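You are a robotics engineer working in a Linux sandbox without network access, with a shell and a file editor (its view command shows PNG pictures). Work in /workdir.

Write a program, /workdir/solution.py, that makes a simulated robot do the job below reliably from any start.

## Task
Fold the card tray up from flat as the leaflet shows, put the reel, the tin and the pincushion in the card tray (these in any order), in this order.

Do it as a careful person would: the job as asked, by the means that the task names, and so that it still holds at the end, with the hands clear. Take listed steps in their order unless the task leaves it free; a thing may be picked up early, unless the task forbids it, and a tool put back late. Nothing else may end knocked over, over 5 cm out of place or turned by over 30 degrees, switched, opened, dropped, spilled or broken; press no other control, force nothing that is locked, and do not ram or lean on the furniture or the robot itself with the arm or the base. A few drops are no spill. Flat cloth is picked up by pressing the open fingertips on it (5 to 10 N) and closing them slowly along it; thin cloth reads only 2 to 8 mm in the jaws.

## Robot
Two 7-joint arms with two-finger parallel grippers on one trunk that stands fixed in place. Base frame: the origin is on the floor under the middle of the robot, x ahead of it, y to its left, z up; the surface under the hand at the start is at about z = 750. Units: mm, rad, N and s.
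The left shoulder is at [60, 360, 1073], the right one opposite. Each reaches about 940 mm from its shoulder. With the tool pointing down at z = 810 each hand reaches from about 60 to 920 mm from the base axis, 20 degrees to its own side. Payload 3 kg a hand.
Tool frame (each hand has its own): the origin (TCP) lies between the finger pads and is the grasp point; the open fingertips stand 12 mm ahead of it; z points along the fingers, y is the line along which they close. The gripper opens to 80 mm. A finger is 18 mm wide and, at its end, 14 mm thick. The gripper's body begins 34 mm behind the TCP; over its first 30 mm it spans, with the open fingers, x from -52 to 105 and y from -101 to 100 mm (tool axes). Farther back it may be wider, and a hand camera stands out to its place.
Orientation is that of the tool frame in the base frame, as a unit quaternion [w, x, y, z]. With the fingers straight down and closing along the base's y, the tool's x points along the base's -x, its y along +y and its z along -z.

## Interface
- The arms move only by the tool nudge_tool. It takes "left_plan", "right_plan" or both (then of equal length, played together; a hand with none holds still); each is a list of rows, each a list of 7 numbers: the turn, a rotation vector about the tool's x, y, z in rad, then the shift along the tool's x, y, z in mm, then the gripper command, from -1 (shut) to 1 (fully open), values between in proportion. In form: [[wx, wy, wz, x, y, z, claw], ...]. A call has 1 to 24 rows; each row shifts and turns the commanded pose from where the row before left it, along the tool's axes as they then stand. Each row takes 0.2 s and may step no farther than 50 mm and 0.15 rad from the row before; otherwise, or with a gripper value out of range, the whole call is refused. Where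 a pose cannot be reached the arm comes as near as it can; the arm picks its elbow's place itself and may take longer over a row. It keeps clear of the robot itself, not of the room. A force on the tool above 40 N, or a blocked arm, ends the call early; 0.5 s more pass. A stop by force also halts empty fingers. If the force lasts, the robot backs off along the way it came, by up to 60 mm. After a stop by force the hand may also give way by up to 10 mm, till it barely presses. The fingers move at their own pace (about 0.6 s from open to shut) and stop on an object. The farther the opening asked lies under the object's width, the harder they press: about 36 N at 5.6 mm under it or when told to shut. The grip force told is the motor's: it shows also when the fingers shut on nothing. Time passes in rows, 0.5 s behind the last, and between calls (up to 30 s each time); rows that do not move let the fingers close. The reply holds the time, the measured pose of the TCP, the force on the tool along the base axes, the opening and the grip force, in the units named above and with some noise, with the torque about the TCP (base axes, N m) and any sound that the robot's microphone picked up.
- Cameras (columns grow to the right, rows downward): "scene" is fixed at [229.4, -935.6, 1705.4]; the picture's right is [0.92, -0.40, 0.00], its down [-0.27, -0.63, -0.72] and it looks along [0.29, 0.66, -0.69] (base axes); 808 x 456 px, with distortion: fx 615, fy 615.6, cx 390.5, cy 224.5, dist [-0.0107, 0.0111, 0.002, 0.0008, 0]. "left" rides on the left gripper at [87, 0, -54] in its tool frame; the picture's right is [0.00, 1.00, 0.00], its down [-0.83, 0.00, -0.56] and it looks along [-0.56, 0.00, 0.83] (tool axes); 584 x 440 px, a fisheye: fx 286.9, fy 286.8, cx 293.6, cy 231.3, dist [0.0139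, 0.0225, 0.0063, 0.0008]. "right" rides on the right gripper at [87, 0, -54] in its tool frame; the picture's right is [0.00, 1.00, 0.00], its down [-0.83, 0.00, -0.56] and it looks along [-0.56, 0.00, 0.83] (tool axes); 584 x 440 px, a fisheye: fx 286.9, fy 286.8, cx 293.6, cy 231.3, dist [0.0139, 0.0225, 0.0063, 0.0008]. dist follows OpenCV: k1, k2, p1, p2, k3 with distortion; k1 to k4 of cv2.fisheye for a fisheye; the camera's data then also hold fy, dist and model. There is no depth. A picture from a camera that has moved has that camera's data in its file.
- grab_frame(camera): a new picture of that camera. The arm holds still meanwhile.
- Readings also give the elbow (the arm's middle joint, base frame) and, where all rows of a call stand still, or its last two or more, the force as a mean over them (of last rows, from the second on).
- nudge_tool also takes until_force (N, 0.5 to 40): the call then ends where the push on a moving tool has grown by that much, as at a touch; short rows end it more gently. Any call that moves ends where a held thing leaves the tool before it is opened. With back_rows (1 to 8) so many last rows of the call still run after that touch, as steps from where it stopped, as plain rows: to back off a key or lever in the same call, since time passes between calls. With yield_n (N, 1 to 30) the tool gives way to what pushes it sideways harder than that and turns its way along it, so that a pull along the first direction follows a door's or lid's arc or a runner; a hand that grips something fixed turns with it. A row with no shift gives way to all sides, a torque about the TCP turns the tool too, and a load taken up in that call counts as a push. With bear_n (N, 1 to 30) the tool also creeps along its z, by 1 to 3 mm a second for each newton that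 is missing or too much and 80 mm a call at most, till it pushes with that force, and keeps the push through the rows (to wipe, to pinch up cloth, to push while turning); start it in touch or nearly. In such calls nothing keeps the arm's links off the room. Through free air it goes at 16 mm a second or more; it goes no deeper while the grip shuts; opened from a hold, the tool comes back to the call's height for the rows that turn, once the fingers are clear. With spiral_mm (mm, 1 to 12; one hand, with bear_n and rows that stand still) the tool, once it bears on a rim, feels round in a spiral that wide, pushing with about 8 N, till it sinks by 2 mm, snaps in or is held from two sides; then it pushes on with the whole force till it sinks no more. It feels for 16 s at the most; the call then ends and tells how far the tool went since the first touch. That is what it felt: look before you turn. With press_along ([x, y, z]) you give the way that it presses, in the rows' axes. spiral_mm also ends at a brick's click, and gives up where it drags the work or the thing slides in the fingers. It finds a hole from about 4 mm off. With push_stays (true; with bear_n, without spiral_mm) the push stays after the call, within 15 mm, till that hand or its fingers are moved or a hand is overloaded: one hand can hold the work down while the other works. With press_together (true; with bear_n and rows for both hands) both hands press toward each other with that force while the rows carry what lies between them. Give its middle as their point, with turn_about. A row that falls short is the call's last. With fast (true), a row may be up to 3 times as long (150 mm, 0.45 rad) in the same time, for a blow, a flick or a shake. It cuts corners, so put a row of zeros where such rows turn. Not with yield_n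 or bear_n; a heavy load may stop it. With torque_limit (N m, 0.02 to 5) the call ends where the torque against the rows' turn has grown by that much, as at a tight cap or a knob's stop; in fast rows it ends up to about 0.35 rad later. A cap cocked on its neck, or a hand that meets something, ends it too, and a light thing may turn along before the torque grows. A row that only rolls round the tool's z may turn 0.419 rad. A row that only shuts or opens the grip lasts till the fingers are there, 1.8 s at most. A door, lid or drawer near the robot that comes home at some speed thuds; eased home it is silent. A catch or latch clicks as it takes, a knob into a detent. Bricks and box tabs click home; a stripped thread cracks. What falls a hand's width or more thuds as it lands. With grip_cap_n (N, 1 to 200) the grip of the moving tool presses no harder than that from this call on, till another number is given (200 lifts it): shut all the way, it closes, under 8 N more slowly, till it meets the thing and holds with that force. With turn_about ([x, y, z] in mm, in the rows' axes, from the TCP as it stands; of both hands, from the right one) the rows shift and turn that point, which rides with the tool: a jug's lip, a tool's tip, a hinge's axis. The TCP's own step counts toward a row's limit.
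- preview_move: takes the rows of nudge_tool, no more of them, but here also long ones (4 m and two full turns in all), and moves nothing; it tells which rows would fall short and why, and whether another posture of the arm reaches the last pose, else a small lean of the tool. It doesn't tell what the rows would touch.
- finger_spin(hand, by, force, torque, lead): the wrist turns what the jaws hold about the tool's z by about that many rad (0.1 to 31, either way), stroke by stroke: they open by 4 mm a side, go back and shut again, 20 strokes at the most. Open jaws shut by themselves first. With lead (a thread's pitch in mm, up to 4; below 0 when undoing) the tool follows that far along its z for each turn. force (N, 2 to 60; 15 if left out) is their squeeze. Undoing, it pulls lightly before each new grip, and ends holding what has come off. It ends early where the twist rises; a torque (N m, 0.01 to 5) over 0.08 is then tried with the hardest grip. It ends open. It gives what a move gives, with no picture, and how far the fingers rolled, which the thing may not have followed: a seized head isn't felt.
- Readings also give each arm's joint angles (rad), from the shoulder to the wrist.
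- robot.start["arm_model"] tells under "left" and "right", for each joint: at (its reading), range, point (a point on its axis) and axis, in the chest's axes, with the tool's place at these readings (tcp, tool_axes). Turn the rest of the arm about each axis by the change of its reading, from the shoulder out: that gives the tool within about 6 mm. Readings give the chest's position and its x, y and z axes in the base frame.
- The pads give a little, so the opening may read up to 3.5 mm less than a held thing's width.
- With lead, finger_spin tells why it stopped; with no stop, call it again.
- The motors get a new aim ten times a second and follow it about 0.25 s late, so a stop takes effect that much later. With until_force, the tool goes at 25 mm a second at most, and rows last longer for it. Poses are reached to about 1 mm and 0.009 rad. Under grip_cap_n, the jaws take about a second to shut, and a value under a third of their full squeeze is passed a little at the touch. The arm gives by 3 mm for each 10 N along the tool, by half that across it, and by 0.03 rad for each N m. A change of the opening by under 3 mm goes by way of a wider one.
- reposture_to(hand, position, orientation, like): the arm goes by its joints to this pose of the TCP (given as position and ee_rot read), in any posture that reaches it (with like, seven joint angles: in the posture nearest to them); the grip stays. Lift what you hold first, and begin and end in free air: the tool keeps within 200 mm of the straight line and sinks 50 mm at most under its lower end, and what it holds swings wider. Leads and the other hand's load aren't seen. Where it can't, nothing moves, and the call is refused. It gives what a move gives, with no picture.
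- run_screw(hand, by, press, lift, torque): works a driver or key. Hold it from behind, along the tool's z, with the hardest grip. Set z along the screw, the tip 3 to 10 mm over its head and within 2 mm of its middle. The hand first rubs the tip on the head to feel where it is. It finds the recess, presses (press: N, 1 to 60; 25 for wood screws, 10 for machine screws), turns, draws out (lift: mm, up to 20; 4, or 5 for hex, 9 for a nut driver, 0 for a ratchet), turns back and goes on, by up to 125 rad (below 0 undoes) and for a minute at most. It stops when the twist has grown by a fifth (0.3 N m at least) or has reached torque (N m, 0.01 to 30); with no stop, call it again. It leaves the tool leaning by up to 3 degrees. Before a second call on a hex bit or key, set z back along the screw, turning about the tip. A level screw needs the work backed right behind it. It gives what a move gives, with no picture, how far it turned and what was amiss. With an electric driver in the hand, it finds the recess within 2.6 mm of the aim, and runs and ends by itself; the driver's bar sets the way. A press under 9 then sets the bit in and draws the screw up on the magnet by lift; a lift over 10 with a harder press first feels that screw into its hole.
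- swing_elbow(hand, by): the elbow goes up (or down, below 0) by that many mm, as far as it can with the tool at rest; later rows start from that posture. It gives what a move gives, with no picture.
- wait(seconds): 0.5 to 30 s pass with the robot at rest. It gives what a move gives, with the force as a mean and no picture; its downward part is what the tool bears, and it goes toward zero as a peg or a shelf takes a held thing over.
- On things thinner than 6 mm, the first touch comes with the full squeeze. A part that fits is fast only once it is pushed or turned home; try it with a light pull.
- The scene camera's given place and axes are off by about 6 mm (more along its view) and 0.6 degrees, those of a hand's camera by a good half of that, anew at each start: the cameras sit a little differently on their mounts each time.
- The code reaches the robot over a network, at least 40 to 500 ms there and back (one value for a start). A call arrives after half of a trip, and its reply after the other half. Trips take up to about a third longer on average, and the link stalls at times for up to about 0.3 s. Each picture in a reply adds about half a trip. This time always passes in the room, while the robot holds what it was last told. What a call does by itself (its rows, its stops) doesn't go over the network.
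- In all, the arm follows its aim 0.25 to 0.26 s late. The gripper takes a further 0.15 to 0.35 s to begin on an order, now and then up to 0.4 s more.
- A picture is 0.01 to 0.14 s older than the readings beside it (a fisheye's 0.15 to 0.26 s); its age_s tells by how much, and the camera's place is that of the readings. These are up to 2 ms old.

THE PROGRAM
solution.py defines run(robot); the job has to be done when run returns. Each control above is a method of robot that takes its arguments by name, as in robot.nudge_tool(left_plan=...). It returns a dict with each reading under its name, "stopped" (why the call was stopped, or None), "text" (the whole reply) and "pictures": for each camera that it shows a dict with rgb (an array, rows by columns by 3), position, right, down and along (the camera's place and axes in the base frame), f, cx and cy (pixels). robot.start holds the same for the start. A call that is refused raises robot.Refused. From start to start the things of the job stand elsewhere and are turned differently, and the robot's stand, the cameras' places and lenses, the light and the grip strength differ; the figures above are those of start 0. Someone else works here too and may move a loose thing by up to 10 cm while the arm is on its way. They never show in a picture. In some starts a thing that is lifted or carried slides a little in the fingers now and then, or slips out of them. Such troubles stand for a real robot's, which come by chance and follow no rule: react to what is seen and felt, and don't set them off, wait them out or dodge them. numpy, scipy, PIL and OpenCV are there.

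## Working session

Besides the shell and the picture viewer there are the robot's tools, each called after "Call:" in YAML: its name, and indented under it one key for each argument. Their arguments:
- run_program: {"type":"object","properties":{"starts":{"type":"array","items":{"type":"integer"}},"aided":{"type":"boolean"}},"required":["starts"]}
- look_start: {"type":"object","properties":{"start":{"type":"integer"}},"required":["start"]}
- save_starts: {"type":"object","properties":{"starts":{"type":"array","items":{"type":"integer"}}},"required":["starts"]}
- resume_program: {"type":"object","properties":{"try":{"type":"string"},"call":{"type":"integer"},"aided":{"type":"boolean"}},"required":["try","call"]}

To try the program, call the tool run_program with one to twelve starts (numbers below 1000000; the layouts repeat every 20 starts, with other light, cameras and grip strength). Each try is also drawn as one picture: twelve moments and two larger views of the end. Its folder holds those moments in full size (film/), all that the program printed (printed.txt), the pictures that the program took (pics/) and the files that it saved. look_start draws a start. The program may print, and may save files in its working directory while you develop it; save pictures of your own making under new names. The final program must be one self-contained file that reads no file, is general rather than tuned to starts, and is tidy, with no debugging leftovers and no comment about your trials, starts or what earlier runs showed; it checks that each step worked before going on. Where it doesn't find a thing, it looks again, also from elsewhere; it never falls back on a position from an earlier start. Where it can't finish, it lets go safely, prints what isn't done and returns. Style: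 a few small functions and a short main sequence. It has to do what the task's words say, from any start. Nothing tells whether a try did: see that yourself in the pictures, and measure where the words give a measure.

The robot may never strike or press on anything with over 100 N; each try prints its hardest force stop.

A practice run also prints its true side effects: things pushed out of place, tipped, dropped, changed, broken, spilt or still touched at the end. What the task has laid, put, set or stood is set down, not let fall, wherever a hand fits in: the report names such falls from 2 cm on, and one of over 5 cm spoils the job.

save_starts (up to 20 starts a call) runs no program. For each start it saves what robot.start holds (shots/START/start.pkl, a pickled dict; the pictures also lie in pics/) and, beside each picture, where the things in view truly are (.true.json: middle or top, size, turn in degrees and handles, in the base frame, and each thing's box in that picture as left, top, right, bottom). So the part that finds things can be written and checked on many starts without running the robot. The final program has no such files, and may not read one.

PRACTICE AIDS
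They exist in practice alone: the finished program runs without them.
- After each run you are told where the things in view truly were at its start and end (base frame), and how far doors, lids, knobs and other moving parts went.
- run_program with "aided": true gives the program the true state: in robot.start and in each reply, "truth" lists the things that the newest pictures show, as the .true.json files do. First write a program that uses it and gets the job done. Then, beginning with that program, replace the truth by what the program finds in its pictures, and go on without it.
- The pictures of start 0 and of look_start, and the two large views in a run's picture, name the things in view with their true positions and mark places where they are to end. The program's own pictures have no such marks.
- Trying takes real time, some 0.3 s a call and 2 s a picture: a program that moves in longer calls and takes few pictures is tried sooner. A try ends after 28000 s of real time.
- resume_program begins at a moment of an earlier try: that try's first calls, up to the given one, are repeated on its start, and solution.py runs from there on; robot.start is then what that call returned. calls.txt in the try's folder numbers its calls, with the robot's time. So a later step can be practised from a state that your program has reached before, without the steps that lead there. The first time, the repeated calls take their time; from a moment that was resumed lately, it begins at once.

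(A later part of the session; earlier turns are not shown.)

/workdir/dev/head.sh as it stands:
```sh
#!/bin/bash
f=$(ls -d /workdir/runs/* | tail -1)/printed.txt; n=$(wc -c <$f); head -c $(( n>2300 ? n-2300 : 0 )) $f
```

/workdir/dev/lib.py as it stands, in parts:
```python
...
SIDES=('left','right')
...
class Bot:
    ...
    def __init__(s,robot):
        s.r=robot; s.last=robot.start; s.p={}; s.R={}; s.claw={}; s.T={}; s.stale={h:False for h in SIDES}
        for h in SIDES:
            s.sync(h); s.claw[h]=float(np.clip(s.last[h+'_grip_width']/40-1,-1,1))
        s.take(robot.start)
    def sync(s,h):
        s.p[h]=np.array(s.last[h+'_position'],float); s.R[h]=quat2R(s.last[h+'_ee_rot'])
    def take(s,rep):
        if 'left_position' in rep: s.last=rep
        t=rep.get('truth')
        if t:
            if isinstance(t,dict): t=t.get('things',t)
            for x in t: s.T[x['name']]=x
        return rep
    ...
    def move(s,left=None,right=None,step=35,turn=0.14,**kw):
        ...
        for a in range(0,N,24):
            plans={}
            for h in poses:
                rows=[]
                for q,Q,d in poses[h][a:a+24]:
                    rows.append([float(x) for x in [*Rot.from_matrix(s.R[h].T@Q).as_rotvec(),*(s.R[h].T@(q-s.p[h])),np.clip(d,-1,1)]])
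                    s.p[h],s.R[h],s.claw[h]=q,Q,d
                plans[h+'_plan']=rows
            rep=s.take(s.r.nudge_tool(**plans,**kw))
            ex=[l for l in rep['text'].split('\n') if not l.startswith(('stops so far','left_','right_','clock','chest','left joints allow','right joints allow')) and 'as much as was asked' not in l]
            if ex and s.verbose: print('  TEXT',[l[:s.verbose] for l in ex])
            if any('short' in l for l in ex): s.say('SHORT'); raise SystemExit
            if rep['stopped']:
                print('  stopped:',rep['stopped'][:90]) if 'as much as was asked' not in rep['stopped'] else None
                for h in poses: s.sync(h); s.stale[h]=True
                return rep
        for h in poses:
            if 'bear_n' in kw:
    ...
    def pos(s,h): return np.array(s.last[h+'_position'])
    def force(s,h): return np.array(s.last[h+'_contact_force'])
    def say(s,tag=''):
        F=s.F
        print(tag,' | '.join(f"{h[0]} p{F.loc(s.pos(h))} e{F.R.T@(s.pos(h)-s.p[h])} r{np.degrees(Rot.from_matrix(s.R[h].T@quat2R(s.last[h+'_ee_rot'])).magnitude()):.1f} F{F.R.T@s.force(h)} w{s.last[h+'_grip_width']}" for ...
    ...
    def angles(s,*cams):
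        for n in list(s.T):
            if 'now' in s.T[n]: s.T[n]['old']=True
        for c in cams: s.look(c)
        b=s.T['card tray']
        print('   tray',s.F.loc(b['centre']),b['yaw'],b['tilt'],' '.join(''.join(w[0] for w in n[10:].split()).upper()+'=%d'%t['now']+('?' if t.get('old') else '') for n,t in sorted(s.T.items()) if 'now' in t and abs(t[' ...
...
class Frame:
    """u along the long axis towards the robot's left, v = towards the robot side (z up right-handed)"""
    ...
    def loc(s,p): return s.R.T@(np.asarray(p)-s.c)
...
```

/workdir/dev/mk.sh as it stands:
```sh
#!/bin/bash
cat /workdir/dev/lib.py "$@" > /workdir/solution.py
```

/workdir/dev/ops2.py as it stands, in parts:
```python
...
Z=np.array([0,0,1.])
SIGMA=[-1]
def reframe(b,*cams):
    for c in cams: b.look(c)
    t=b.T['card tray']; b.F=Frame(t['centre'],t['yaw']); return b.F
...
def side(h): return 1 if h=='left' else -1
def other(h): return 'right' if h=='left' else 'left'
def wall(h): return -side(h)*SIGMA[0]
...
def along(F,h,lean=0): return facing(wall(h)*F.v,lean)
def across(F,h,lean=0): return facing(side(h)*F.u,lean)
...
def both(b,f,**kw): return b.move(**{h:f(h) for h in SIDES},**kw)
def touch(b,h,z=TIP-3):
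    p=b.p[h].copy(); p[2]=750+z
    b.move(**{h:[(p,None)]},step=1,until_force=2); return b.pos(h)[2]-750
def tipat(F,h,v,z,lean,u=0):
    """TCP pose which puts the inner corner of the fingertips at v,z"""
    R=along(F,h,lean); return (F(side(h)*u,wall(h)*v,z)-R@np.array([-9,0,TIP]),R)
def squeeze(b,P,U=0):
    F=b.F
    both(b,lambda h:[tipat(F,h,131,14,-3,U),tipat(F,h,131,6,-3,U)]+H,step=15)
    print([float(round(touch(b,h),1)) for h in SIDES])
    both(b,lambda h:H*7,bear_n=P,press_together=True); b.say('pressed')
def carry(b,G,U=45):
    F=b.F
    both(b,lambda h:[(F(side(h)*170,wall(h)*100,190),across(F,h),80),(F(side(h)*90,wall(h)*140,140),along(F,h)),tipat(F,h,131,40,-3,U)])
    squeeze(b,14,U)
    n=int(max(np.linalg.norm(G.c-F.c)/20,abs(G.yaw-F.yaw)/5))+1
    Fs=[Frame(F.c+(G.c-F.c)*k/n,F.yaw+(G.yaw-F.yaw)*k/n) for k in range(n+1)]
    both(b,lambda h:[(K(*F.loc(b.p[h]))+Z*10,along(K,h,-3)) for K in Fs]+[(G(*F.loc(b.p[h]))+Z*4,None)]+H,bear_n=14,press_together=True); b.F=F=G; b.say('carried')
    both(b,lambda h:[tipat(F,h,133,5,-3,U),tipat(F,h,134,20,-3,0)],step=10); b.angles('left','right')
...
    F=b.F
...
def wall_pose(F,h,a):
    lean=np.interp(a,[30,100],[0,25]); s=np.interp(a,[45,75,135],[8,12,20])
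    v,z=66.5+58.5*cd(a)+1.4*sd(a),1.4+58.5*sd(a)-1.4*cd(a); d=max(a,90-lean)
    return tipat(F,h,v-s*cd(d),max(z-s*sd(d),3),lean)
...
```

Call:
run_program:
  starts: [0]
  aided: true

```text
start 0: the program ran to its end; ended at 60 s after 43 calls; force stops 0; side effects: none; picture: runs/020_start0/film.png
truly, at the start (base frame, mm): card tray middle [562.0, -28.0, 751.0], turned 78.0 degrees; reel middle [585.0, -404.0, 774.0], turned -109.0 degrees; card tray inside top [558.0, -28.0, 753.0], turned 78.0 degrees; tin middle [502.0, -370.0, 764.0], turned 116.0 degrees; pincushion middle [598.0, 286.0, 767.0], turned 129.0 degrees; card tray left inner wall middle [521.0, -226.0, 751.0], turned to 0.0 degrees (shut 90.0, open 0.0); card tray right wall top middle [597.0, 138.0, 751.0], turned to 0.0 degrees (shut 90.0, open 0.0); card tray right inner wall middle [603.0, 169.0, 751.0], turned to 0.0 degrees (shut 90.0, open 0.0); card tray right outer wall middle [590.0, 106.0, 751.0], turned to 0.0 degrees (shut 90.0, open 0.0); card tray right back ear middle [497.0, 123.0, 751.0], turned to 0.0 degrees (shut 90.0, open 0.0); card tray left wall top middle [528.0, -195.0, 751.0], turned to 0.0 degrees (shut 90.0, open 0.0); card tray left outer wall middle [534.0, -163.0, 751.0], turned to 0.0 degrees (shut 90.0, open 0.0); card tray left front ear middle [627.0, -179.0, 751.0], turned to 0.0 degrees (shut 90.0, open 0.0); card tray right front ear middle [682.0, 84.0, 751.0], turned to 0.0 degrees (shut 90.0, open 0.0); card tray left back ear middle [443.0, -141.0, 751.0], turned to 0.0 degrees (shut 90.0, open 0.0); card tray back wall middle [468.0, -9.0, 751.0], turned to 0.0 degrees (shut 90.0, open 0.0)
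truly, at the end (base frame, mm): card tray middle [567.0, -51.0, 751.0], turned 61.0 degrees; reel middle [585.0, -404.0, 774.0], turned -109.0 degrees; card tray inside top [564.0, -49.0, 753.0], turned 61.0 degrees; tin middle [502.0, -370.0, 764.0], turned 116.0 degrees; pincushion middle [598.0, 286.0, 767.0], turned 129.0 degrees; card tray front wall middle [624.0, -83.0, 781.0], turned to 91.7 degrees (shut 90.0, open 0.0); card tray back wall middle [490.0, -7.0, 770.0], turned to 39.9 degrees (shut 90.0, open 0.0); card tray right front ear middle [703.0, 21.0, 780.0], turned to -34.9 degrees (shut 90.0, open 0.0); card tray left front ear middle [576.0, -204.0, 780.0], turned to -34.8 degrees (shut 90.0, open 0.0); card tray right back ear middle [557.0, 110.0, 769.0], turned to 0.0 degrees (shut 90.0, open 0.0); card tray right outer wall middle [635.0, 69.0, 752.0], turned to 0.1 degrees (shut 90.0, open 0.0); card tray left outer wall middle [500.0, -171.0, 752.0], turned to 0.1 degrees (shut 90.0, open 0.0); card tray left back ear middle [425.0, -125.0, 769.0], turned to 0.2 degrees (shut 90.0, open 0.0); card tray right wall top middle [650.0, 97.0, 752.0], turned to -0.0 degrees (shut 90.0, open 0.0); card tray left wall top middle [484.0, -199.0, 752.0], turned to -0.0 degrees (shut 90.0, open 0.0); card tray right inner wall middle [666.0, 125.0, 752.0], turned to -0.0 degrees (shut 90.0, open 0.0)
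truly, parts that move: card tray left inner wall turns from 90 (shut) to 0 (open) degrees: 0 at the start, 0 to 0 on the way, -0 at the end; card tray right wall top turns from 90 (shut) to 0 (open) degrees: 0 at the start, 0 to 0 on the way, -0 at the end; card tray right inner wall turns from 90 (shut) to 0 (open) degrees: 0 at the start, 0 to 0 on the way, -0 at the end; card tray right outer wall turns from 90 (shut) to 0 (open) degrees: 0 at the start, 0 to 0.5 on the way, 0.1 at the end; card tray right back ear turns from 90 (shut) to 0 (open) degrees: 0 at the start, 0 to 0 on the way, 0 at the end; card tray left wall top turns from 90 (shut) to 0 (open) degrees: 0 at the start, 0 to 0 on the way, -0 at the end; card tray left outer wall turns from 90 (shut) to 0 (open) degrees: 0 at the start, 0 to 0.3 on the way, 0.1 at the end; card tray left front ear turns from 90 (shut) to 0 (open) degrees: 0 at the start, -72.3 to 0 on the way, -34.8 at the end
[12.7, 12.6]
pressed l p[ 41.4 131.2  13.1] e[0.7 2.3 0.4] r0.6 F[ 3.7 14.7  6.3] w79.9 | r p[ -43.  -133.3   14.2] e[-1.5 -1.6  1.6] r0.6 F[ -2.7 -12.6   0. ] w79.7
carried l p[ 41.4 130.3  13.4] e[ 0.9  2.  -3.4] r0.9 F[ 2.2 14.1  0. ] w79.8 | r p[ -43.1 -133.4   18.1] e[-1.5 -1.7  1.5] r0.6 F[ -2.7 -13.2  -0.2] w79.6
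   tray [-0.5  0.9  1. ] 59.0 0 
[12.8, 12.7]
pressed l p[ -0.4 132.1  12.9] e[-0.7  5.3 -0.1] r1.4 F[-0.9 33.1 12.1] w79.9 | r p[  -2.4 -132.3   16. ] e[-2.4 -4.   3.4] r1.1 F[ -0.6 -26.2   0. ] w79.7
lift l p[ -0.  126.1  34.8] e[-0.3  4.3 -2.3] r1.4 F[-0.  26.8  5.6] w79.9 | r p[  -1.8 -126.3   43. ] e[-1.8 -3.1  6.6] r1.1 F[ -0.7 -21.8   5.6] w79.7
   tray [0.3 1.4 1. ] 59.0 0 BW=6 FW=11
[12.8, 12.7]
pressed l p[  1.3 129.9  13. ] e[0.2 3.6 0. ] r0.9 F[ 1.4 22.5  7.7] w79.9 | r p[  -2.4 -133.5   16.4] e[-1.7 -3.1  3.8] r0.5 F[  0.8 -20.3   2.7] w79.7
lift l p[  0.9 115.1  42.4] e[-0.1  2.  -0.8] r0.5 F[ 1.3 12.7  3. ] w79.9 | r p[  -1.5 -119.4   46.4] e[-0.9 -1.4  4.1] r0.3 F[-0.9 -9.8  4.4] w79.7
   tray [-0.9 -6.3  1. ] 59.0 0 BW=37 FW=50
75 l p[ 0.1 90.6 54.3] e[ 0.1 -1.3 -1. ] r0.3 F[-0.1  5.  -0.2] w79.9 | r p[ -1.1 -89.9  55. ] e[-1.1  2.1 -0.3] r0.3 F[-0.2 -4.9 -0.9] w79.7
   tray [ -0.8 -23.8   5. ] 59.0 2 BW=48 FW=109
105 l p[ 0.6 68.9 49.7] e[ 0.6 -1.4 -0.5] r0.5 F[-0.1  5.3 -0.7] w79.9 | r p[ -0.9 -69.4  52.5] e[-0.9  0.8  2.3] r0.4 F[-0.8 -3.9  4. ] w79.6
   tray [ -0.3 -42.2   1. ] 59.0 0 BW=55 FW=138 LFE=-5 RFE=-5
135 l p[ 0.4 53.5 35.1] e[ 0.4 -0.2 -1.9] r0.4 F[-0.7  6.7 -2.6] w79.9 | r p[  1.8 -56.1  46.7] e[ 1.8 -2.5  9.7] r0.8 F[-1.4 -9.6 17.5] w79.7
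   tray [  0.7 -38.1   1. ] 59.0 0 BW=67 FW=148 LFE=-24 RFE=-24
145 l p[-0.  50.4 31.5] e[-0.   1.2 -0.5] r0.4 F[ 0.1  8.1 -0.6] w79.9 | r p[  1.6 -53.7  43.2] e[ 1.6 -4.6 11.2] r1.1 F[  1.9 -12.7  17.1] w79.7
   tray [  0.7 -38.1   1. ] 59.0 0 BW=71 FW=153 LFE=-40 RFE=-40
155 l p[-0.7 46.7 25.2] e[-0.7  1.2 -1.1] r0.5 F[-1.3 11.1  1.8] w79.9 | r p[  1.6 -50.4  35.3] e[ 1.6 -4.8  9. ] r1.0 F[  0.6 -11.7  14.1] w79.7
   tray [  0.7 -38.1   1. ] 59.0 0 BW=76 FW=161 LFE=-72 RFE=-72
   tray [ -2.2 -58.5   1. ] 61.0 0 BW=39 FW=91 LFE=-34 RFE=-34
```

```bash
cd /workdir; python - <<'EOF'
s=open('dev/ops2.py').read()
s=s[:s.index('def crease')]+'''def crease(b,P,rise):
    F=b.F
    squeeze(b,P)
    both(b,lambda h:[(b.p[h]+Z*rise,None)]+H,step=3,bear_n=P,press_together=True); b.say('lift')
    both(b,lambda h:[(b.p[h]+F.v*wall(h)*16-Z*12,None),tipat(F,h,136,20,0)],step=8); b.angles('left','right')
'''+s[s.index('def wall_pose'):s.index('def overbend')]+'''def overbend(b,h,standing):
    F=b.F; o=other(h)
    stop=[tipat(F,o,110,20,10),tipat(F,o,65,18,20)] if standing else [tipat(F,o,132,4,0),tipat(F,o,121,4,0)]
    b.move(**{o:stop,h:[tipat(F,h,132,6,0),tipat(F,h,121,6,0)]},step=10); b.say('set')
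    for seq in ((25,32,38,45,55,65,75),(85,95,105,115,125),(132,),(138,),(144,)):
        b.move(**{h:[wall_pose(F,h,a) for a in seq]+H*2},step=5); b.say(str(seq[-1])); b.angles(h)
    b.move(**{h:[wall_pose(F,h,a) for a in (125,105,85)]+[tipat(F,h,110,35,15)]},step=12)
    b.move(**{o:[tipat(F,o,132,25,10)]}); b.angles('left','right')
'''
open('dev/ops2.py','w').write(s)
EOF
cat > dev/e6.py <<'EOF'
def run(robot):
    b=Bot(robot); F=reframe(b); G=Frame((520,-20),60)
    carry(b,G); reframe(b)
    crease(b,28,24); reframe(b)
    crease(b,20,30); reframe(b)
    overbend(b,'right',False); reframe(b)
    overbend(b,'left',True); F=reframe(b)
    both(b,lambda h:[tipat(F,h,132,120,0),(F(side(h)*170,wall(h)*60,170),across(F,h))]); b.angles('left','right')
EOF
dev/mk.sh dev/ops2.py dev/e6.py
```

```text
(no output)
```

Call:
run_program:
  starts: [0]
  aided: true

```text
start 0: the program ran to its end; ended at 85 s after 59 calls; force stops 1, the hardest at 40 N; side effects: none; picture: runs/021_start0/film.png
truly, at the start (base frame, mm): card tray middle [562.0, -28.0, 751.0], turned 78.0 degrees; reel middle [585.0, -404.0, 774.0], turned -109.0 degrees; card tray inside top [558.0, -28.0, 753.0], turned 78.0 degrees; tin middle [502.0, -370.0, 764.0], turned 116.0 degrees; pincushion middle [598.0, 286.0, 767.0], turned 129.0 degrees; card tray left inner wall middle [521.0, -226.0, 751.0], turned to 0.0 degrees (shut 90.0, open 0.0); card tray right wall top middle [597.0, 138.0, 751.0], turned to 0.0 degrees (shut 90.0, open 0.0); card tray right inner wall middle [603.0, 169.0, 751.0], turned to 0.0 degrees (shut 90.0, open 0.0); card tray right outer wall middle [590.0, 106.0, 751.0], turned to 0.0 degrees (shut 90.0, open 0.0); card tray right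 back ear middle [497.0, 123.0, 751.0], turned to 0.0 degrees (shut 90.0, open 0.0); card tray left wall top middle [528.0, -195.0, 751.0], turned to 0.0 degrees (shut 90.0, open 0.0); card tray left outer wall middle [534.0, -163.0, 751.0], turned to 0.0 degrees (shut 90.0, open 0.0); card tray left front ear middle [627.0, -179.0, 751.0], turned to 0.0 degrees (shut 90.0, open 0.0); card tray right front ear middle [682.0, 84.0, 751.0], turned to 0.0 degrees (shut 90.0, open 0.0); card tray left back ear middle [443.0, -141.0, 751.0], turned to 0.0 degrees (shut 90.0, open 0.0); card tray back wall middle [468.0, -9.0, 751.0], turned to 0.0 degrees (shut 90.0, open 0.0)
truly, at the end (base frame, mm): card tray middle [523.0, -25.0, 752.0], turned 59.0 degrees; reel middle [585.0, -404.0, 774.0], turned -109.0 degrees; card tray inside top [519.0, -23.0, 753.0], turned 59.0 degrees; tin middle [502.0, -370.0, 764.0], turned 116.0 degrees; pincushion middle [598.0, 286.0, 767.0], turned 129.0 degrees; card tray right back ear middle [511.0, 139.0, 752.0], turned to -0.1 degrees (shut 90.0, open 0.0); card tray left front ear middle [534.0, -189.0, 752.0], turned to 0.0 degrees (shut 90.0, open 0.0); card tray right wall top middle [610.0, 121.0, 752.0], turned to 0.0 degrees (shut 90.0, open 0.0); card tray left wall top middle [435.0, -170.0, 752.0], turned to -0.1 degrees (shut 90.0, open 0.0); card tray left inner wall middle [419.0, -197.0, 752.0], turned to -0.1 degrees (shut 90.0, open 0.0); card tray right inner wall middle [627.0, 148.0, 752.0], turned to 0.0 degrees (shut 90.0, open 0.0); card tray right outer wall middle [594.0, 93.0, 752.0], turned to -0.1 degrees (shut 90.0, open 0.0); card tray left outer wall middle [452.0, -142.0, 752.0], turned to 0.1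 degrees (shut 90.0, open 0.0); card tray right front ear middle [673.0, 42.0, 752.0], turned to -0.2 degrees (shut 90.0, open 0.0); card tray left back ear middle [372.0, -91.0, 752.0], turned to 0.1 degrees (shut 90.0, open 0.0); card tray back wall middle [441.0, 25.0, 752.0], turned to 1.0 degrees (shut 90.0, open 0.0)
truly, parts that move: card tray left inner wall turns from 90 (shut) to 0 (open) degrees: 0 at the start, -0.1 to 0 on the way, -0.1 at the end; card tray right wall top turns from 90 (shut) to 0 (open) degrees: 0 at the start, 0 to 0 on the way, 0 at the end; card tray right inner wall turns from 90 (shut) to 0 (open) degrees: 0 at the start, 0 to 0 on the way, 0 at the end; card tray right outer wall turns from 90 (shut) to 0 (open) degrees: 0 at the start, -0.1 to 0 on the way, -0.1 at the end; card tray right back ear turns from 90 (shut) to 0 (open) degrees: 0 at the start, -0.1 to 0 on the way, -0.1 at the end; card tray left wall top turns from 90 (shut) to 0 (open) degrees: 0 at the start, -0.1 to 0 on the way, -0.1 at the end; card tray left outer wall turns from 90 (shut) to 0 (open) degrees: 0 at the start, 0 to 0.1 on the way, 0.1 at the end; card tray left front ear turns from 90 (shut) to 0 (open) degrees: 0 at the start, 0 to 0 on the way, 0 at the end
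  0.  -0.8] w79.7
   tray [-2.2 -6.   1. ] 59.0 0 
[13.1, 12.8]
pressed l p[ -0.7 132.2  13.2] e[-0.5  3.6 -0. ] r1.1 F[-2.1 22.4  7.9] w79.9 | r p[  -1.5 -132.2   15.4] e[-1.4 -3.   2.7] r1.2 F[  1.3 -19.3  -0.7] w79.7
lift l p[ -0.3 132.1  39.4] e[-0.1  3.1 -3.8] r1.2 F[-1.3 19.5 -1. ] w79.9 | r p[  -1.4 -132.3   45.3] e[-1.2 -3.   2.6] r1.2 F[  1.  -19.7   0.4] w79.7
   tray [0. 0. 2.] 59.0 0 BW=1
set l p[  0.5 130.8  16.7] e[0.5 0.8 0.4] r0.3 F[-0.3 -0.4 -0.8] w79.9 | r p[  -0.4 -130.7   18.3] e[-0.4 -0.7  0. ] r0.1 F[-0.3 -0.2 -0.3] w79.7
75 l p[  0.6 130.6  16.7] e[0.6 0.6 0.4] r0.2 F[ 0.4 -0.6 -0.6] w79.9 | r p[  1.4 -91.7  55.3] e[1.4 0.3 0. ] r0.2 F[ 0.3 -0.2  0.1] w79.7
   tray [0. 0. 2.] 59.0 0 BW=1
125 l p[  0.6 130.5  16.7] e[0.6 0.5 0.4] r0.2 F[ 0.5 -0.5 -0.3] w79.9 | r p[  0.4 -57.7  40.9] e[ 0.4  0.4 -1.3] r0.1 F[0.3 0.2 0.3] w79.7
   tray [0. 0. 2.] 59.0 0 BW=1
132 l p[  0.5 130.6  16.7] e[0.5 0.6 0.4] r0.2 F[ 0.5 -0.1  0. ] w79.9 | r p[ -0.1 -53.7  37.6] e[-0.1  1.2 -1. ] r0.1 F[ 0.3 -0.3  0.3] w79.7
   tray [0. 0. 2.] 59.0 0 BW=1
138 l p[  0.6 130.5  16.7] e[0.6 0.5 0.4] r0.2 F[-0.2 -0.4  0.2] w79.9 | r p[ -0.1 -51.7  35.3] e[-0.1  0.5 -0.2] r0.1 F[-0.7 -0.1 -0.2] w79.7
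   tray [0. 0. 2.] 59.0 0 BW=1
144 l p[  0.6 130.5  16.7] e[0.6 0.5 0.4] r0.2 F[ 0.5  0.5 -0.2] w79.9 | r p[ -0.3 -48.8  32.5] e[-0.3  0.7 -0. ] r0.1 F[-0.1  0.1  0.6] w79.7
   tray [0. 0. 2.] 59.0 0 BW=1
   tray [0. 0. 2.] 59.0 0 BW=1
set l p[  1.  129.8  19.1] e[ 1.  -0.2  0.8] r0.4 F[ 0.9 -0.2  0.5] w79.9 | r p[  0.2 -76.9  26.7] e[0.2 0.8 0.2] r0.3 F[0.2 0.5 0.1] w79.7
75 l p[ 0.5 92.9 55.2] e[ 0.5  1.  -0.1] r0.2 F[-0.8  0.5  0.1] w79.9 | r p[  0.1 -76.9  26.5] e[0.1 0.7 0. ] r0.3 F[ 0.3  0.7 -0.2] w79.7
   tray [0. 0. 2.] 59.0 0 BW=1
125 l p[ 0.7 58.2 41.2] e[ 0.7  0.  -1. ] r0.2 F[-0.3  0.9  0.6] w79.9 | r p[  0.  -77.   26.5] e[0.  0.7 0. ] r0.3 F[-0.5  1.  -0.7] w79.7
   tray [0. 0. 2.] 59.0 0 BW=1
132 l p[-0.3 55.2 37.3] e[-0.3  0.4 -1.3] r0.2 F[ 0.7 -0.4 -0.4] w79.9 | r p[  0.  -77.   26.5] e[0.  0.7 0. ] r0.3 F[-0.3  0.7  0.3] w79.7
   tray [0. 0. 2.] 59.0 0 BW=1
138 l p[ 0.3 52.2 34.4] e[ 0.3  0.1 -1.1] r0.2 F[ 0.1 -0.7  0.5] w79.9 | r p[  0.  -77.   26.5] e[0.  0.7 0. ] r0.3 F[-0.2  0.1  1.2] w79.7
   tray [0. 0. 2.] 59.0 0 BW=1
144 l p[ 0.6 49.5 31. ] e[ 0.6 -0.1 -1.5] r0.2 F[-0.1  0.2  0.9] w79.9 | r p[  0.  -77.   26.5] e[0.  0.7 0. ] r0.3 F[-0.   0.2 -0.1] w79.7
   tray [0. 0. 2.] 59.0 0 BW=1
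   tray [0. 0. 2.] 59.0 0 BW=1
   tray [0. 0. 2.] 59.0 0 BW=1
```

```bash
cd /workdir; head -14 runs/021_start0/printed.txt | cut -c1-260; head -20 runs/021_start0/calls.txt | tr '\n' ';'
```

```text
[12.7, 12.6]
pressed l p[ 41.4 131.2  13.1] e[0.7 2.3 0.4] r0.6 F[ 3.7 14.7  6.3] w79.9 | r p[ -43.  -133.3   14.2] e[-1.5 -1.6  1.6] r0.6 F[ -2.7 -12.6   0. ] w79.7
carried l p[ 41.5 130.4  14. ] e[ 0.9  2.  -2.8] r0.8 F[ 2.  13.7  0.1] w79.8 | r p[ -42.8 -133.4   17.7] e[-1.3 -1.7  1.1] r0.6 F[ -2.5 -12.8  -0.2] w79.7
   tray [-0.5  0.9  2. ] 59.0 0 
[12.7, 12.8]
  TEXT ['stopped in row 6 (left hand): the force on the tool passed its limit at 40 N (the readings are from after the stop); the commanded pose is now the measured one']
  stopped: stopped in row 6 (left hand): the force on the tool passed its limit at 40 N (the readings
pressed l p[  0.2 133.   12.9] e[0. 0. 0.] r0.0 F[ 0.2  1.9 -0.3] w79.9 | r p[  -1.2 -132.1   15.8] e[0. 0. 0.] r0.0 F[-1.1 -0.7 -0.1] w79.7
  TEXT ['the left wrist leant on something, up to 22 N', 'stopped in row 8 (right hand): the arm was blocked; the commanded pose is now the measured one']
  stopped: stopped in row 8 (right hand): the arm was blocked; the commanded pose is now the measured
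lift l p[-0.9 96.9 31.2] e[0. 0. 0.] r0.0 F[-0.4  0.5  0.1] w79.9 | r p[  -4.1 -100.7   34. ] e[0. 0. 0.] r0.0 F[ 0.4  0.  -0.8] w79.7
   tray [-2.2 -6.   1. ] 59.0 0 
[13.1, 12.8]
pressed l p[ -0.7 132.2  13.2] e[-0.5  3.6 -0. ] r1.1 F[-2.1 22.4  7.9] w79.9 | r p[  -1.5 -132.2   15.4] e[-1.4 -3.   2.7] r1.2 F[  1.3 -19.3  -0.7] w79.7
1 5.5 s nudge_tool;2 7.0 s nudge_tool;3 8.4 s nudge_tool;4 10.8 s nudge_tool;5 13.2 s nudge_tool;6 15.2 s nudge_tool;7 17.2 s nudge_tool;8 19.3 s nudge_tool;9 19.5 s grab_frame;10 19.7 s grab_frame;11 21.0 s nudge_tool;12 23.2 s nudge_tool;13 25.5 s nudge_tool;14 27.1 s nudge_tool;15 29.3 s nudge_tool;16 31.6 s nudge_tool;17 31.7 s grab_frame;18 31.9 s grab_frame;19 33.2 s nudge_tool;20 35.5 s nudge_tool;
```

```bash
cd /workdir; python - <<'EOF'
s=open('dev/ops2.py').read()
s=s.replace('SIGMA=[-1]','SIGMA=[1]')
s=s[:s.index('def squeeze')]+'''def press(b,P):
    for n in np.linspace(0,P,int(np.ceil(P/9))+1)[1:]:
        r=both(b,lambda h:H*5,bear_n=float(n),press_together=True)
        if r['stopped']: raise SystemExit
    b.say('pressed')
def squeeze(b,P,lean):
    F=b.F
    both(b,lambda h:[tipat(F,h,130,14,lean),tipat(F,h,130,6,lean)]+H,step=15)
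    print([float(round(touch(b,h),1)) for h in SIDES]); press(b,P)
def carry(b,G):
    F=b.F
    at=lambda K,h,u,z:(K(side(h)*u,90,z),across(K,h,-2))
    both(b,lambda h:[at(F,h,190,150)+(0,),at(F,h,181,40)]); both(b,lambda h:[at(F,h,181,18)]+H,step=12)
    print([float(round(touch(b,h),1)) for h in SIDES]); press(b,6)
    n=int(max(np.linalg.norm(G.c-F.c)/20,abs(G.yaw-F.yaw)/5))+1
    Fs=[Frame(F.c+(G.c-F.c)*k/n,F.yaw+(G.yaw-F.yaw)*k/n) for k in range(n+1)]
    both(b,lambda h:[(K(*F.loc(b.p[h]))+Z*7,across(K,h,-2)) for K in Fs]+H*2,bear_n=6,press_together=True); b.F=F=G; b.say('carried')
    both(b,lambda h:[at(F,h,186,20),at(F,h,190,150)],step=20); b.angles('left','right')
    both(b,lambda h:[(F(side(h)*90,wall(h)*140,140),along(F,h),80),tipat(F,h,130,40,0)])
def crease(b,P,rise,lean):
    F=b.F
    squeeze(b,P,lean)
    both(b,lambda h:[(b.p[h]+Z*rise,None)]+H,step=3,bear_n=P,press_together=True); b.say('lift')
    both(b,lambda h:[(b.p[h]+F.v*wall(h)*16-Z*12,None),tipat(F,h,136,20,0)],step=8); b.angles('left','right')
'''+s[s.index('def wall_pose'):]
open('dev/ops2.py','w').write(s)
EOF
cat > dev/e6.py <<'EOF'
def run(robot):
    b=Bot(robot); F=reframe(b); G=Frame((520,-20),125)
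    carry(b,G); reframe(b)
    crease(b,27,24,-3); reframe(b)
    crease(b,18,30,0); reframe(b)
    overbend(b,'right',False); reframe(b)
    overbend(b,'left',True); F=reframe(b)
    both(b,lambda h:[tipat(F,h,132,120,0),(F(side(h)*170,wall(h)*60,170),across(F,h))]); b.angles('left','right')
EOF
dev/mk.sh dev/ops2.py dev/e6.py
```

```text
(no output)
```

Call:
run_program:
  starts: [0]
  aided: true

```text
start 0: the program ran to its end; ended at 92 s after 62 calls; force stops 1, the hardest at 40 N; side effects: none; picture: runs/022_start0/film.png
truly, at the start (base frame, mm): card tray middle [562.0, -28.0, 751.0], turned 78.0 degrees; reel middle [585.0, -404.0, 774.0], turned -109.0 degrees; card tray inside top [558.0, -28.0, 753.0], turned 78.0 degrees; tin middle [502.0, -370.0, 764.0], turned 116.0 degrees; pincushion middle [598.0, 286.0, 767.0], turned 129.0 degrees; card tray left inner wall middle [521.0, -226.0, 751.0], turned to 0.0 degrees (shut 90.0, open 0.0); card tray right wall top middle [597.0, 138.0, 751.0], turned to 0.0 degrees (shut 90.0, open 0.0); card tray right inner wall middle [603.0, 169.0, 751.0], turned to 0.0 degrees (shut 90.0, open 0.0); card tray right outer wall middle [590.0, 106.0, 751.0], turned to 0.0 degrees (shut 90.0, open 0.0); card tray right back ear middle [497.0, 123.0, 751.0], turned to 0.0 degrees (shut 90.0, open 0.0); card tray left wall top middle [528.0, -195.0, 751.0], turned to 0.0 degrees (shut 90.0, open 0.0); card tray left outer wall middle [534.0, -163.0, 751.0], turned to 0.0 degrees (shut 90.0, open 0.0); card tray left front ear middle [627.0, -179.0, 751.0], turned to 0.0 degrees (shut 90.0, open 0.0); card tray right front ear middle [682.0, 84.0, 751.0], turned to 0.0 degrees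 (shut 90.0, open 0.0); card tray left back ear middle [443.0, -141.0, 751.0], turned to 0.0 degrees (shut 90.0, open 0.0); card tray back wall middle [468.0, -9.0, 751.0], turned to 0.0 degrees (shut 90.0, open 0.0)
truly, at the end (base frame, mm): card tray middle [538.0, -6.0, 751.0], turned 126.0 degrees; reel middle [585.0, -404.0, 774.0], turned -109.0 degrees; card tray inside top [535.0, -8.0, 753.0], turned 126.0 degrees; tin middle [502.0, -370.0, 764.0], turned 116.0 degrees; pincushion middle [598.0, 286.0, 767.0], turned 129.0 degrees; card tray right front ear middle [517.0, 146.0, 779.0], turned to -1.0 degrees (shut 90.0, open 0.0); card tray left back ear middle [552.0, -163.0, 775.0], turned to 0.1 degrees (shut 90.0, open 0.0); card tray left wall top middle [639.0, -143.0, 752.0], turned to -0.0 degrees (shut 90.0, open 0.0); card tray right wall top middle [438.0, 131.0, 752.0], turned to -0.0 degrees (shut 90.0, open 0.0); card tray left inner wall middle [657.0, -168.0, 752.0], turned to 0.0 degrees (shut 90.0, open 0.0); card tray right inner wall middle [419.0, 157.0, 752.0], turned to -0.1 degrees (shut 90.0, open 0.0); card tray left outer wall middle [619.0, -117.0, 752.0], turned to 0.1 degrees (shut 90.0, open 0.0); card tray right outer wall middle [457.0, 105.0, 752.0], turned to 0.0 degrees (shut 90.0, open 0.0); card tray left front ear middle [676.0, -72.0, 779.0], turned to -1.0 degrees (shut 90.0, open 0.0); card tray right back ear middle [392.0, 54.0, 775.0], turned to -0.3 degrees (shut 90.0, open 0.0); card tray front wall middle [596.0, 37.0, 780.0], turned to 79.1 degrees (shut 90.0, open 0.0)
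truly, parts that move: card tray left inner wall turns from 90 (shut) to 0 (open) degrees: 0 at the start, 0 to 0 on the way, 0 at the end; card tray right wall top turns from 90 (shut) to 0 (open) degrees: 0 at the start, 0 to 0 on the way, -0 at the end; card tray right inner wall turns from 90 (shut) to 0 (open) degrees: 0 at the start, -0.1 to 0 on the way, -0.1 at the end; card tray right outer wall turns from 90 (shut) to 0 (open) degrees: 0 at the start, 0 to 1.9 on the way, 0 at the end; card tray right back ear turns from 90 (shut) to 0 (open) degrees: 0 at the start, -0.3 to 5.8 on the way, -0.3 at the end; card tray left wall top turns from 90 (shut) to 0 (open) degrees: 0 at the start, 0 to 0 on the way, -0 at the end; card tray left outer wall turns from 90 (shut) to 0 (open) degrees: 0 at the start, 0 to 1.4 on the way, 0.1 at the end; card tray left front ear turns from 90 (shut) to 0 (open) degrees: 0 at the start, -6.7 to 0 on the way, -1 at the end

   tray [ 0.2 -1.4  2. ] 126.0 0 BW=7 FW=24
set l p[  -0.2 -130.4   16.5] e[-0.2 -0.4  0.2] r0.5 F[-0.2 -2.2  0.7] w79.6 | r p[  0.5 131.7  18. ] e[ 0.5  1.7 -0.3] r0.4 F[ 0.5  2.4 -0.5] w79.8
75 l p[  -0.5 -134.5   18.9] e[-0.5 -4.5  2.6] r0.3 F[ 0.4 -9.7  3.9] w79.6 | r p[-0.8 95.  57.2] e[-0.8  3.1  1.9] r0.0 F[-1.3  6.   4.4] w79.8
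   tray [-0.3 -7.2  1. ] 126.0 0 BW=65 FW=28
125 l p[   0.5 -140.3   22.1] e[  0.5 -10.3   5.8] r0.4 F[  1.1 -20.7   8.3] w79.6 | r p[-0.1 68.9 41.8] e[-0.1 10.8 -0.4] r0.7 F[-1.5 24.7  2.9] w79.9
   tray [  1.6 -14.8  13. ] 126.0 10 BW=59 FW=40 LOW=1 ROW=1
132 l p[   0.6 -142.3   24.2] e[  0.6 -12.3   7.9] r0.4 F[  1.2 -24.1  12.5] w79.6 | r p[-0.6 66.3 37.3] e[-0.6 11.5 -1.3] r1.0 F[ 0.7 28.2  3.1] w79.9
   tray [  0.7 -17.8  10. ] 126.0 8 BW=61 FW=40 LOW=1 ROW=1
138 l p[   0.1 -143.5   26. ] e[  0.1 -13.5   9.7] r0.4 F[  1.5 -26.   14. ] w79.6 | r p[-0.4 64.3 34.1] e[-0.4 12.1 -1.4] r1.0 F[-1.3 31.   2.7] w79.9
   tray [  0.3 -20.    9. ] 126.0 6 BW=62 FW=41 LOW=1 ROW=1
144 l p[  -0.2 -143.1   26. ] e[ -0.2 -13.1   9.7] r0.4 F[  2.3 -24.3  14.9] w79.6 | r p[ 0.2 56.3 31.1] e[ 0.2  6.8 -1.4] r0.2 F[-0.3 17.5  1.5] w79.9
   tray [  0.9 -19.2   7. ] 126.0 5 BW=110 FW=39 LOW=1 ROW=1
   tray [0. 0. 1.] 126.0 0 BW=56 FW=24
set l p[  -1.  -132.3   19.2] e[-1.  -2.3  0.9] r0.3 F[ 0.7 -3.7  0.9] w79.7 | r p[-0.1 79.9 24.1] e[-0.1  2.2 -2.4] r0.3 F[-0.4  5.2 -0.3] w80.0
75 l p[ -1.5 -94.8  55.8] e[-1.5 -2.9  0.5] r0.4 F[ 0.7 -4.2  1.7] w79.8 | r p[-0.6 80.3 23.6] e[-0.6  2.6 -2.9] r0.3 F[ 0.1  4.6 -1.2] w80.0
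   tray [-1. -3.  6.] 126.0 2 BW=75 FW=71
125 l p[ -1.2 -60.8  41.1] e[-1.2 -2.7 -1.1] r0.5 F[-0.  -6.3  1.6] w79.8 | r p[-0.2 80.4 23.8] e[-0.2  2.7 -2.7] r0.2 F[-0.7  5.8 -0.6] w79.9
   tray [-1. -3.  5.] 126.0 0 BW=76 FW=129
132 l p[ -0.7 -57.7  37.6] e[-0.7 -2.9 -1. ] r0.5 F[ 0.6 -6.9  1.2] w79.6 | r p[-0.  80.1 24. ] e[-0.   2.4 -2.5] r0.3 F[-0.3  5.9 -1.1] w79.9
   tray [-0.4 -2.2  3. ] 126.0 1 BW=76 FW=134
138 l p[ -0.7 -56.1  36.4] e[-0.7 -3.9  0.9] r0.5 F[-0.8 -7.   3.3] w79.5 | r p[-0.1 80.3 23.6] e[-0.1  2.6 -2.9] r0.3 F[-0.5  5.9 -1.8] w79.9
   tray [-0.4 -2.2  3. ] 126.0 1 BW=76 FW=137 LFE=-2 RFE=-2
144 l p[ -0.7 -54.2  34.8] e[-0.7 -4.6  2.3] r0.5 F[ 1.  -8.1  5.8] w79.5 | r p[-0.1 80.7 23.3] e[-0.1  3.  -3.2] r0.3 F[-0.7  7.  -2.5] w79.9
   tray [-0.4 -2.2  3. ] 126.0 1 BW=76 FW=140 LFE=-6 RFE=-6
   tray [ -0.9 -21.6   1. ] 126.0 0 BW=56 FW=79 LFE=-1 RFE=-1
   tray [0. 0. 1.] 126.0 0 BW=56? FW=79 LFE=-1 RFE=-1
```

```bash
cd /workdir; dev/head.sh
```

```text
[12.6, 12.6]
pressed l p[175.7  89.9  12.8] e[ 1.  -0.3  0.2] r0.2 F[ 6.5 -0.4 -0.2] w0.0 | r p[-175.5   90.8   12.5] e[-1.2  1.4 -0.1] r0.2 F[-8.   0.9  2.9] w0.1
carried l p[176.   91.1  19.2] e[ 1.   1.  -0.4] r0.5 F[ 6.3 -0.9  0.9] w0.0 | r p[-174.6   88.3   20.2] e[-0.9 -1.1  0.6] r0.4 F[-6.2  0.3  0.1] w0.1
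   tray [ 1.6 -1.1  2. ] 126.0 0 
[12.9, 13.1]
pressed l p[   2.4 -132.5   15.4] e[ 2.2 -3.8  2.5] r1.0 F[  1.1 -24.3   0.3] w79.9 | r p[ -0.3 131.8  13. ] e[-0.7  4.6 -0.2] r1.3 F[-1.7 29.1 10.4] w79.9
lift l p[   1.9 -127.    42. ] e[ 1.8 -3.   5.3] r0.8 F[  1.8 -20.6   5.5] w79.9 | r p[  0.3 126.5  34.8] e[-0.1  3.5 -2.5] r1.4 F[ 0.  22.1  2.7] w79.9
   tray [-0.2  1.4  1. ] 126.0 0 BW=6 FW=11
  TEXT ['stopped in row 9 (right hand): the force on the tool passed its limit at 40 N (the readings are from after the stop); the commanded pose is now the measured one']
  stopped: stopped in row 9 (right hand): the force on the tool passed its limit at 40 N (the reading
[12.4, 12.4]
pressed l p[   0.6 -132.3   15.8] e[ 1.1 -2.4  3.5] r0.5 F[  0.5 -16.3   1.9] w79.5 | r p[ -0.6 131.3  12.5] e[0. 3. 0.] r0.6 F[ 0.6 20.   7. ] w79.7
lift l p[   0.1 -121.    46.5] e[ 0.7 -1.6  4.4] r0.3 F[ -0.2 -10.7   6.6] w79.5 | r p[ -0.7 119.4  41. ] e[-0.1  2.  -1.7] r0.5 F[-1.3 13.5  0.8] w79.7
   tray [ 0.2 -1.4  2. ] 126.0 0 BW=7 FW=24
set l p[  -0.2 -130.4   16.5] e[-0.2 -0.4  0.2] r0.5 F[-0.2 -2.2  0.7] w79.6 | r p[  0.5 131.7  18. ] e[ 0.5  1.7 -0.3] r0.4 F[ 0.5  2.4 -0.5] w79.8
75 l p
```

```bash
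cd /workdir; python - <<'EOF'
s=open('dev/ops2.py').read()
s=s[:s.index('def crease')]+'''def crease(b,stages,lean):
    F=b.F
    squeeze(b,stages[0][0],lean); z0=0
    inward=lambda z:58.5-np.sqrt(58.5**2-z*z)
    for P,z1 in stages:
        both(b,lambda h:[(b.p[h]+Z*(z-z0)-F.v*wall(h)*(inward(z)-inward(z0)),None) for z in np.arange(z0+2,z1+1,2)]+H,bear_n=P,press_together=True); b.say('lift'); z0=z1
    both(b,lambda h:[(b.p[h]+F.v*wall(h)*(8+inward(z0))-Z*z0*0.55,None),tipat(F,h,138,20,0)],step=8); b.angles('left','right')
'''+s[s.index('def wall_pose'):]
s=s.replace("""    b.move(**{h:[wall_pose(F,h,a) for a in (125,105,85)]+[tipat(F,h,110,35,15)]},step=12)
    b.move(**{o:[tipat(F,o,132,25,10)]}); b.angles('left','right')
""","""    b.move(**{h:[wall_pose(F,h,a) for a in (125,105,85)]+[tipat(F,h,110,35,15)],o:[tipat(F,o,v,18,20) for v in (68,74,82,110)] if standing else [tipat(F,o,v,z,0) for v,z in ((122,4),(124,4),(126,4),(136,20))]},step=12); b.angles('left','right')
""").replace("tipat(F,h,132,6,0),tipat(F,h,121,6,0)","tipat(F,h,132,4,0),tipat(F,h,121,4,0)")
open('dev/ops2.py','w').write(s)
EOF
cat > dev/e6.py <<'EOF'
def run(robot):
    b=Bot(robot); F=reframe(b); G=Frame((520,-20),125)
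    carry(b,G); reframe(b)
    crease(b,[(27,24)],-3); reframe(b)
    crease(b,[(26,16),(18,32)],0); reframe(b)
    overbend(b,'right',False); reframe(b)
    overbend(b,'left',True); F=reframe(b)
    both(b,lambda h:[tipat(F,h,132,120,0),(F(side(h)*170,wall(h)*60,170),across(F,h))]); b.angles('left','right')
EOF
dev/mk.sh dev/ops2.py dev/e6.py
```

```text
(no output)
```

Call:
run_program:
  starts: [0]
  aided: true

```text
start 0: the program ran to its end; ended at 47 s after 25 calls; force stops 1, the hardest at 40 N; side effects: kit tray front is still touched; kit tray back is still touched; picture: runs/023_start0/film.png
truly, at the start (base frame, mm): card tray middle [562.0, -28.0, 751.0], turned 78.0 degrees; reel middle [585.0, -404.0, 774.0], turned -109.0 degrees; card tray inside top [558.0, -28.0, 753.0], turned 78.0 degrees; tin middle [502.0, -370.0, 764.0], turned 116.0 degrees; pincushion middle [598.0, 286.0, 767.0], turned 129.0 degrees; card tray left inner wall middle [521.0, -226.0, 751.0], turned to 0.0 degrees (shut 90.0, open 0.0); card tray right wall top middle [597.0, 138.0, 751.0], turned to 0.0 degrees (shut 90.0, open 0.0); card tray right inner wall middle [603.0, 169.0, 751.0], turned to 0.0 degrees (shut 90.0, open 0.0); card tray right outer wall middle [590.0, 106.0, 751.0], turned to 0.0 degrees (shut 90.0, open 0.0); card tray right back ear middle [497.0, 123.0, 751.0], turned to 0.0 degrees (shut 90.0, open 0.0); card tray left wall top middle [528.0, -195.0, 751.0], turned to 0.0 degrees (shut 90.0, open 0.0); card tray left outer wall middle [534.0, -163.0, 751.0], turned to 0.0 degrees (shut 90.0, open 0.0); card tray left front ear middle [627.0, -179.0, 751.0], turned to 0.0 degrees (shut 90.0, open 0.0); card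 tray right front ear middle [682.0, 84.0, 751.0], turned to 0.0 degrees (shut 90.0, open 0.0); card tray left back ear middle [443.0, -141.0, 751.0], turned to 0.0 degrees (shut 90.0, open 0.0); card tray back wall middle [468.0, -9.0, 751.0], turned to 0.0 degrees (shut 90.0, open 0.0)
truly, at the end (base frame, mm): card tray middle [520.0, -18.0, 752.0], turned 126.0 degrees; reel middle [585.0, -404.0, 774.0], turned -109.0 degrees; card tray inside top [516.0, -21.0, 753.0], turned 126.0 degrees; tin middle [502.0, -370.0, 764.0], turned 116.0 degrees; card tray front wall middle [597.0, 38.0, 758.0], turned to 12.0 degrees (shut 90.0, open 0.0); card tray back wall middle [442.0, -74.0, 754.0], turned to 5.7 degrees (shut 90.0, open 0.0); card tray left back ear middle [523.0, -182.0, 755.0], turned to 0.6 degrees (shut 90.0, open 0.0); card tray left front ear middle [675.0, -72.0, 757.0], turned to 0.0 degrees (shut 90.0, open 0.0); card tray right front ear middle [516.0, 146.0, 757.0], turned to 0.0 degrees (shut 90.0, open 0.0); card tray right back ear middle [364.0, 36.0, 755.0], turned to 0.6 degrees (shut 90.0, open 0.0); card tray left outer wall middle [600.0, -129.0, 752.0], turned to 0.0 degrees (shut 90.0, open 0.0); card tray right outer wall middle [439.0, 93.0, 752.0], turned to 0.0 degrees (shut 90.0, open 0.0); card tray left wall top middle [619.0, -156.0, 752.0], turned to 0.0 degrees (shut 90.0, open 0.0); card tray right wall top middle [420.0, 119.0, 752.0], turned to 0.0 degrees (shut 90.0, open 0.0); card tray left inner wall middle [638.0, -181.0, 752.0], turned to -0.0 degrees (shut 90.0, open 0.0); card tray right inner wall middle [401.0, 145.0, 752.0], turned to 0.0 degrees (shut 90.0, open 0.0)
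truly, parts that move: card tray left inner wall turns from 90 (shut) to 0 (open) degrees: 0 at the start, 0 to 0 on the way, -0 at the end; card tray right wall top turns from 90 (shut) to 0 (open) degrees: 0 at the start, 0 to 0 on the way, 0 at the end; card tray right inner wall turns from 90 (shut) to 0 (open) degrees: 0 at the start, 0 to 0 on the way, 0 at the end; card tray right outer wall turns from 90 (shut) to 0 (open) degrees: 0 at the start, 0 to 0.1 on the way, 0 at the end; card tray right back ear turns from 90 (shut) to 0 (open) degrees: 0 at the start, 0 to 5.8 on the way, 0.6 at the end; card tray left wall top turns from 90 (shut) to 0 (open) degrees: 0 at the start, 0 to 0 on the way, 0 at the end; card tray left outer wall turns from 90 (shut) to 0 (open) degrees: 0 at the start, 0 to 0 on the way, 0 at the end; card tray left front ear turns from 90 (shut) to 0 (open) degrees: 0 at the start, 0 to 0 on the way, 0 at the end
[12.6, 12.6]
pressed l p[175.7  89.9  12.8] e[ 1.  -0.3  0.2] r0.2 F[ 6.5 -0.4 -0.2] w0.0 | r p[-175.5   90.8   12.5] e[-1.2  1.4 -0.1] r0.2 F[-8.   0.9  2.9] w0.1
carried l p[176.   91.1  19.2] e[ 1.   1.  -0.4] r0.5 F[ 6.3 -0.9  0.9] w0.0 | r p[-174.6   88.3   20.2] e[-0.9 -1.1  0.6] r0.4 F[-6.2  0.3  0.1] w0.1
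   tray [ 1.6 -1.1  2. ] 126.0 0 
[12.9, 13.1]
pressed l p[   2.4 -132.5   15.4] e[ 2.2 -3.8  2.5] r1.0 F[  1.1 -24.3   0.3] w79.9 | r p[ -0.3 131.8  13. ] e[-0.7  4.6 -0.2] r1.3 F[-1.7 29.1 10.4] w79.9
lift l p[   2.  -127.6   42.4] e[ 1.8 -3.3  5.5] r0.9 F[  2.2 -23.    6.9] w79.9 | r p[  0.  126.1  33.6] e[-0.4  3.9 -3.5] r1.6 F[-1.6 24.8  3.2] w79.9
   tray [-0.2  1.4  1. ] 126.0 0 BW=6 FW=11
[12.5, 12.4]
  TEXT ['stopped in row 3 (right hand): the force on the tool passed its limit at 40 N (the readings are from after the stop); the commanded pose is now the measured one']
  stopped: stopped in row 3 (right hand): the force on the tool passed its limit at 40 N (the reading
```

```bash
cd /workdir; dev/head.sh; tail -4 $(ls -d runs/* | tail -1)/calls.txt
```

```text
22 41.2 s nudge_tool
23 43.8 s nudge_tool
24 45.5 s nudge_tool
25 46.8 s nudge_tool
```

```bash
cd /workdir; python - <<'EOF'
s=open('dev/lib.py').read()
s=s.replace("""            rep=s.take(s.r.nudge_tool(**plans,**kw))
""","""            for h in SIDES:
                if h not in poses and np.linalg.norm(s.force(h))>2.2: s.p[h]=s.pos(h); s.stale[h]=True
            rep=s.take(s.r.nudge_tool(**plans,**kw))
""")
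open('dev/lib.py','w').write(s)
s=open('dev/ops2.py').read()
s=s[:s.index('def press')]+'''def press(b,P,d):
    for n in np.linspace(0,P,int(np.ceil(P/9))+1)[1:]:
        for k in range(3):
            r=b.move(left=H*5,bear_n=float(n),press_along=[float(x) for x in b.R['left'].T@d])
            if not r['stopped'] and -b.force('left')@d>n-3: break
    b.say('pressed')
def squeeze(b,P,lean,flat):
    F=b.F
    both(b,lambda h:[tipat(F,h,130,14,lean),tipat(F,h,130,5 if flat else 2,lean)]+H,step=15)
    if flat: print([float(round(touch(b,h),1)) for h in SIDES])
    press(b,P,F.v)
'''+s[s.index('def carry'):]
s=s.replace("press(b,6)","press(b,6,-F.u)").replace("squeeze(b,stages[0][0],lean)","squeeze(b,stages[0][0],lean,len(stages)==1)")
s=s.replace("b.move(**{h:[wall_pose(F,h,a) for a in seq]+H*2},step=5)","b.move(**{h:[wall_pose(F,h,a) for a in seq]+H*2,o:H},step=5)")
open('dev/ops2.py','w').write(s)
EOF
dev/mk.sh dev/ops2.py dev/e6.py
```

```text
(no output)
```

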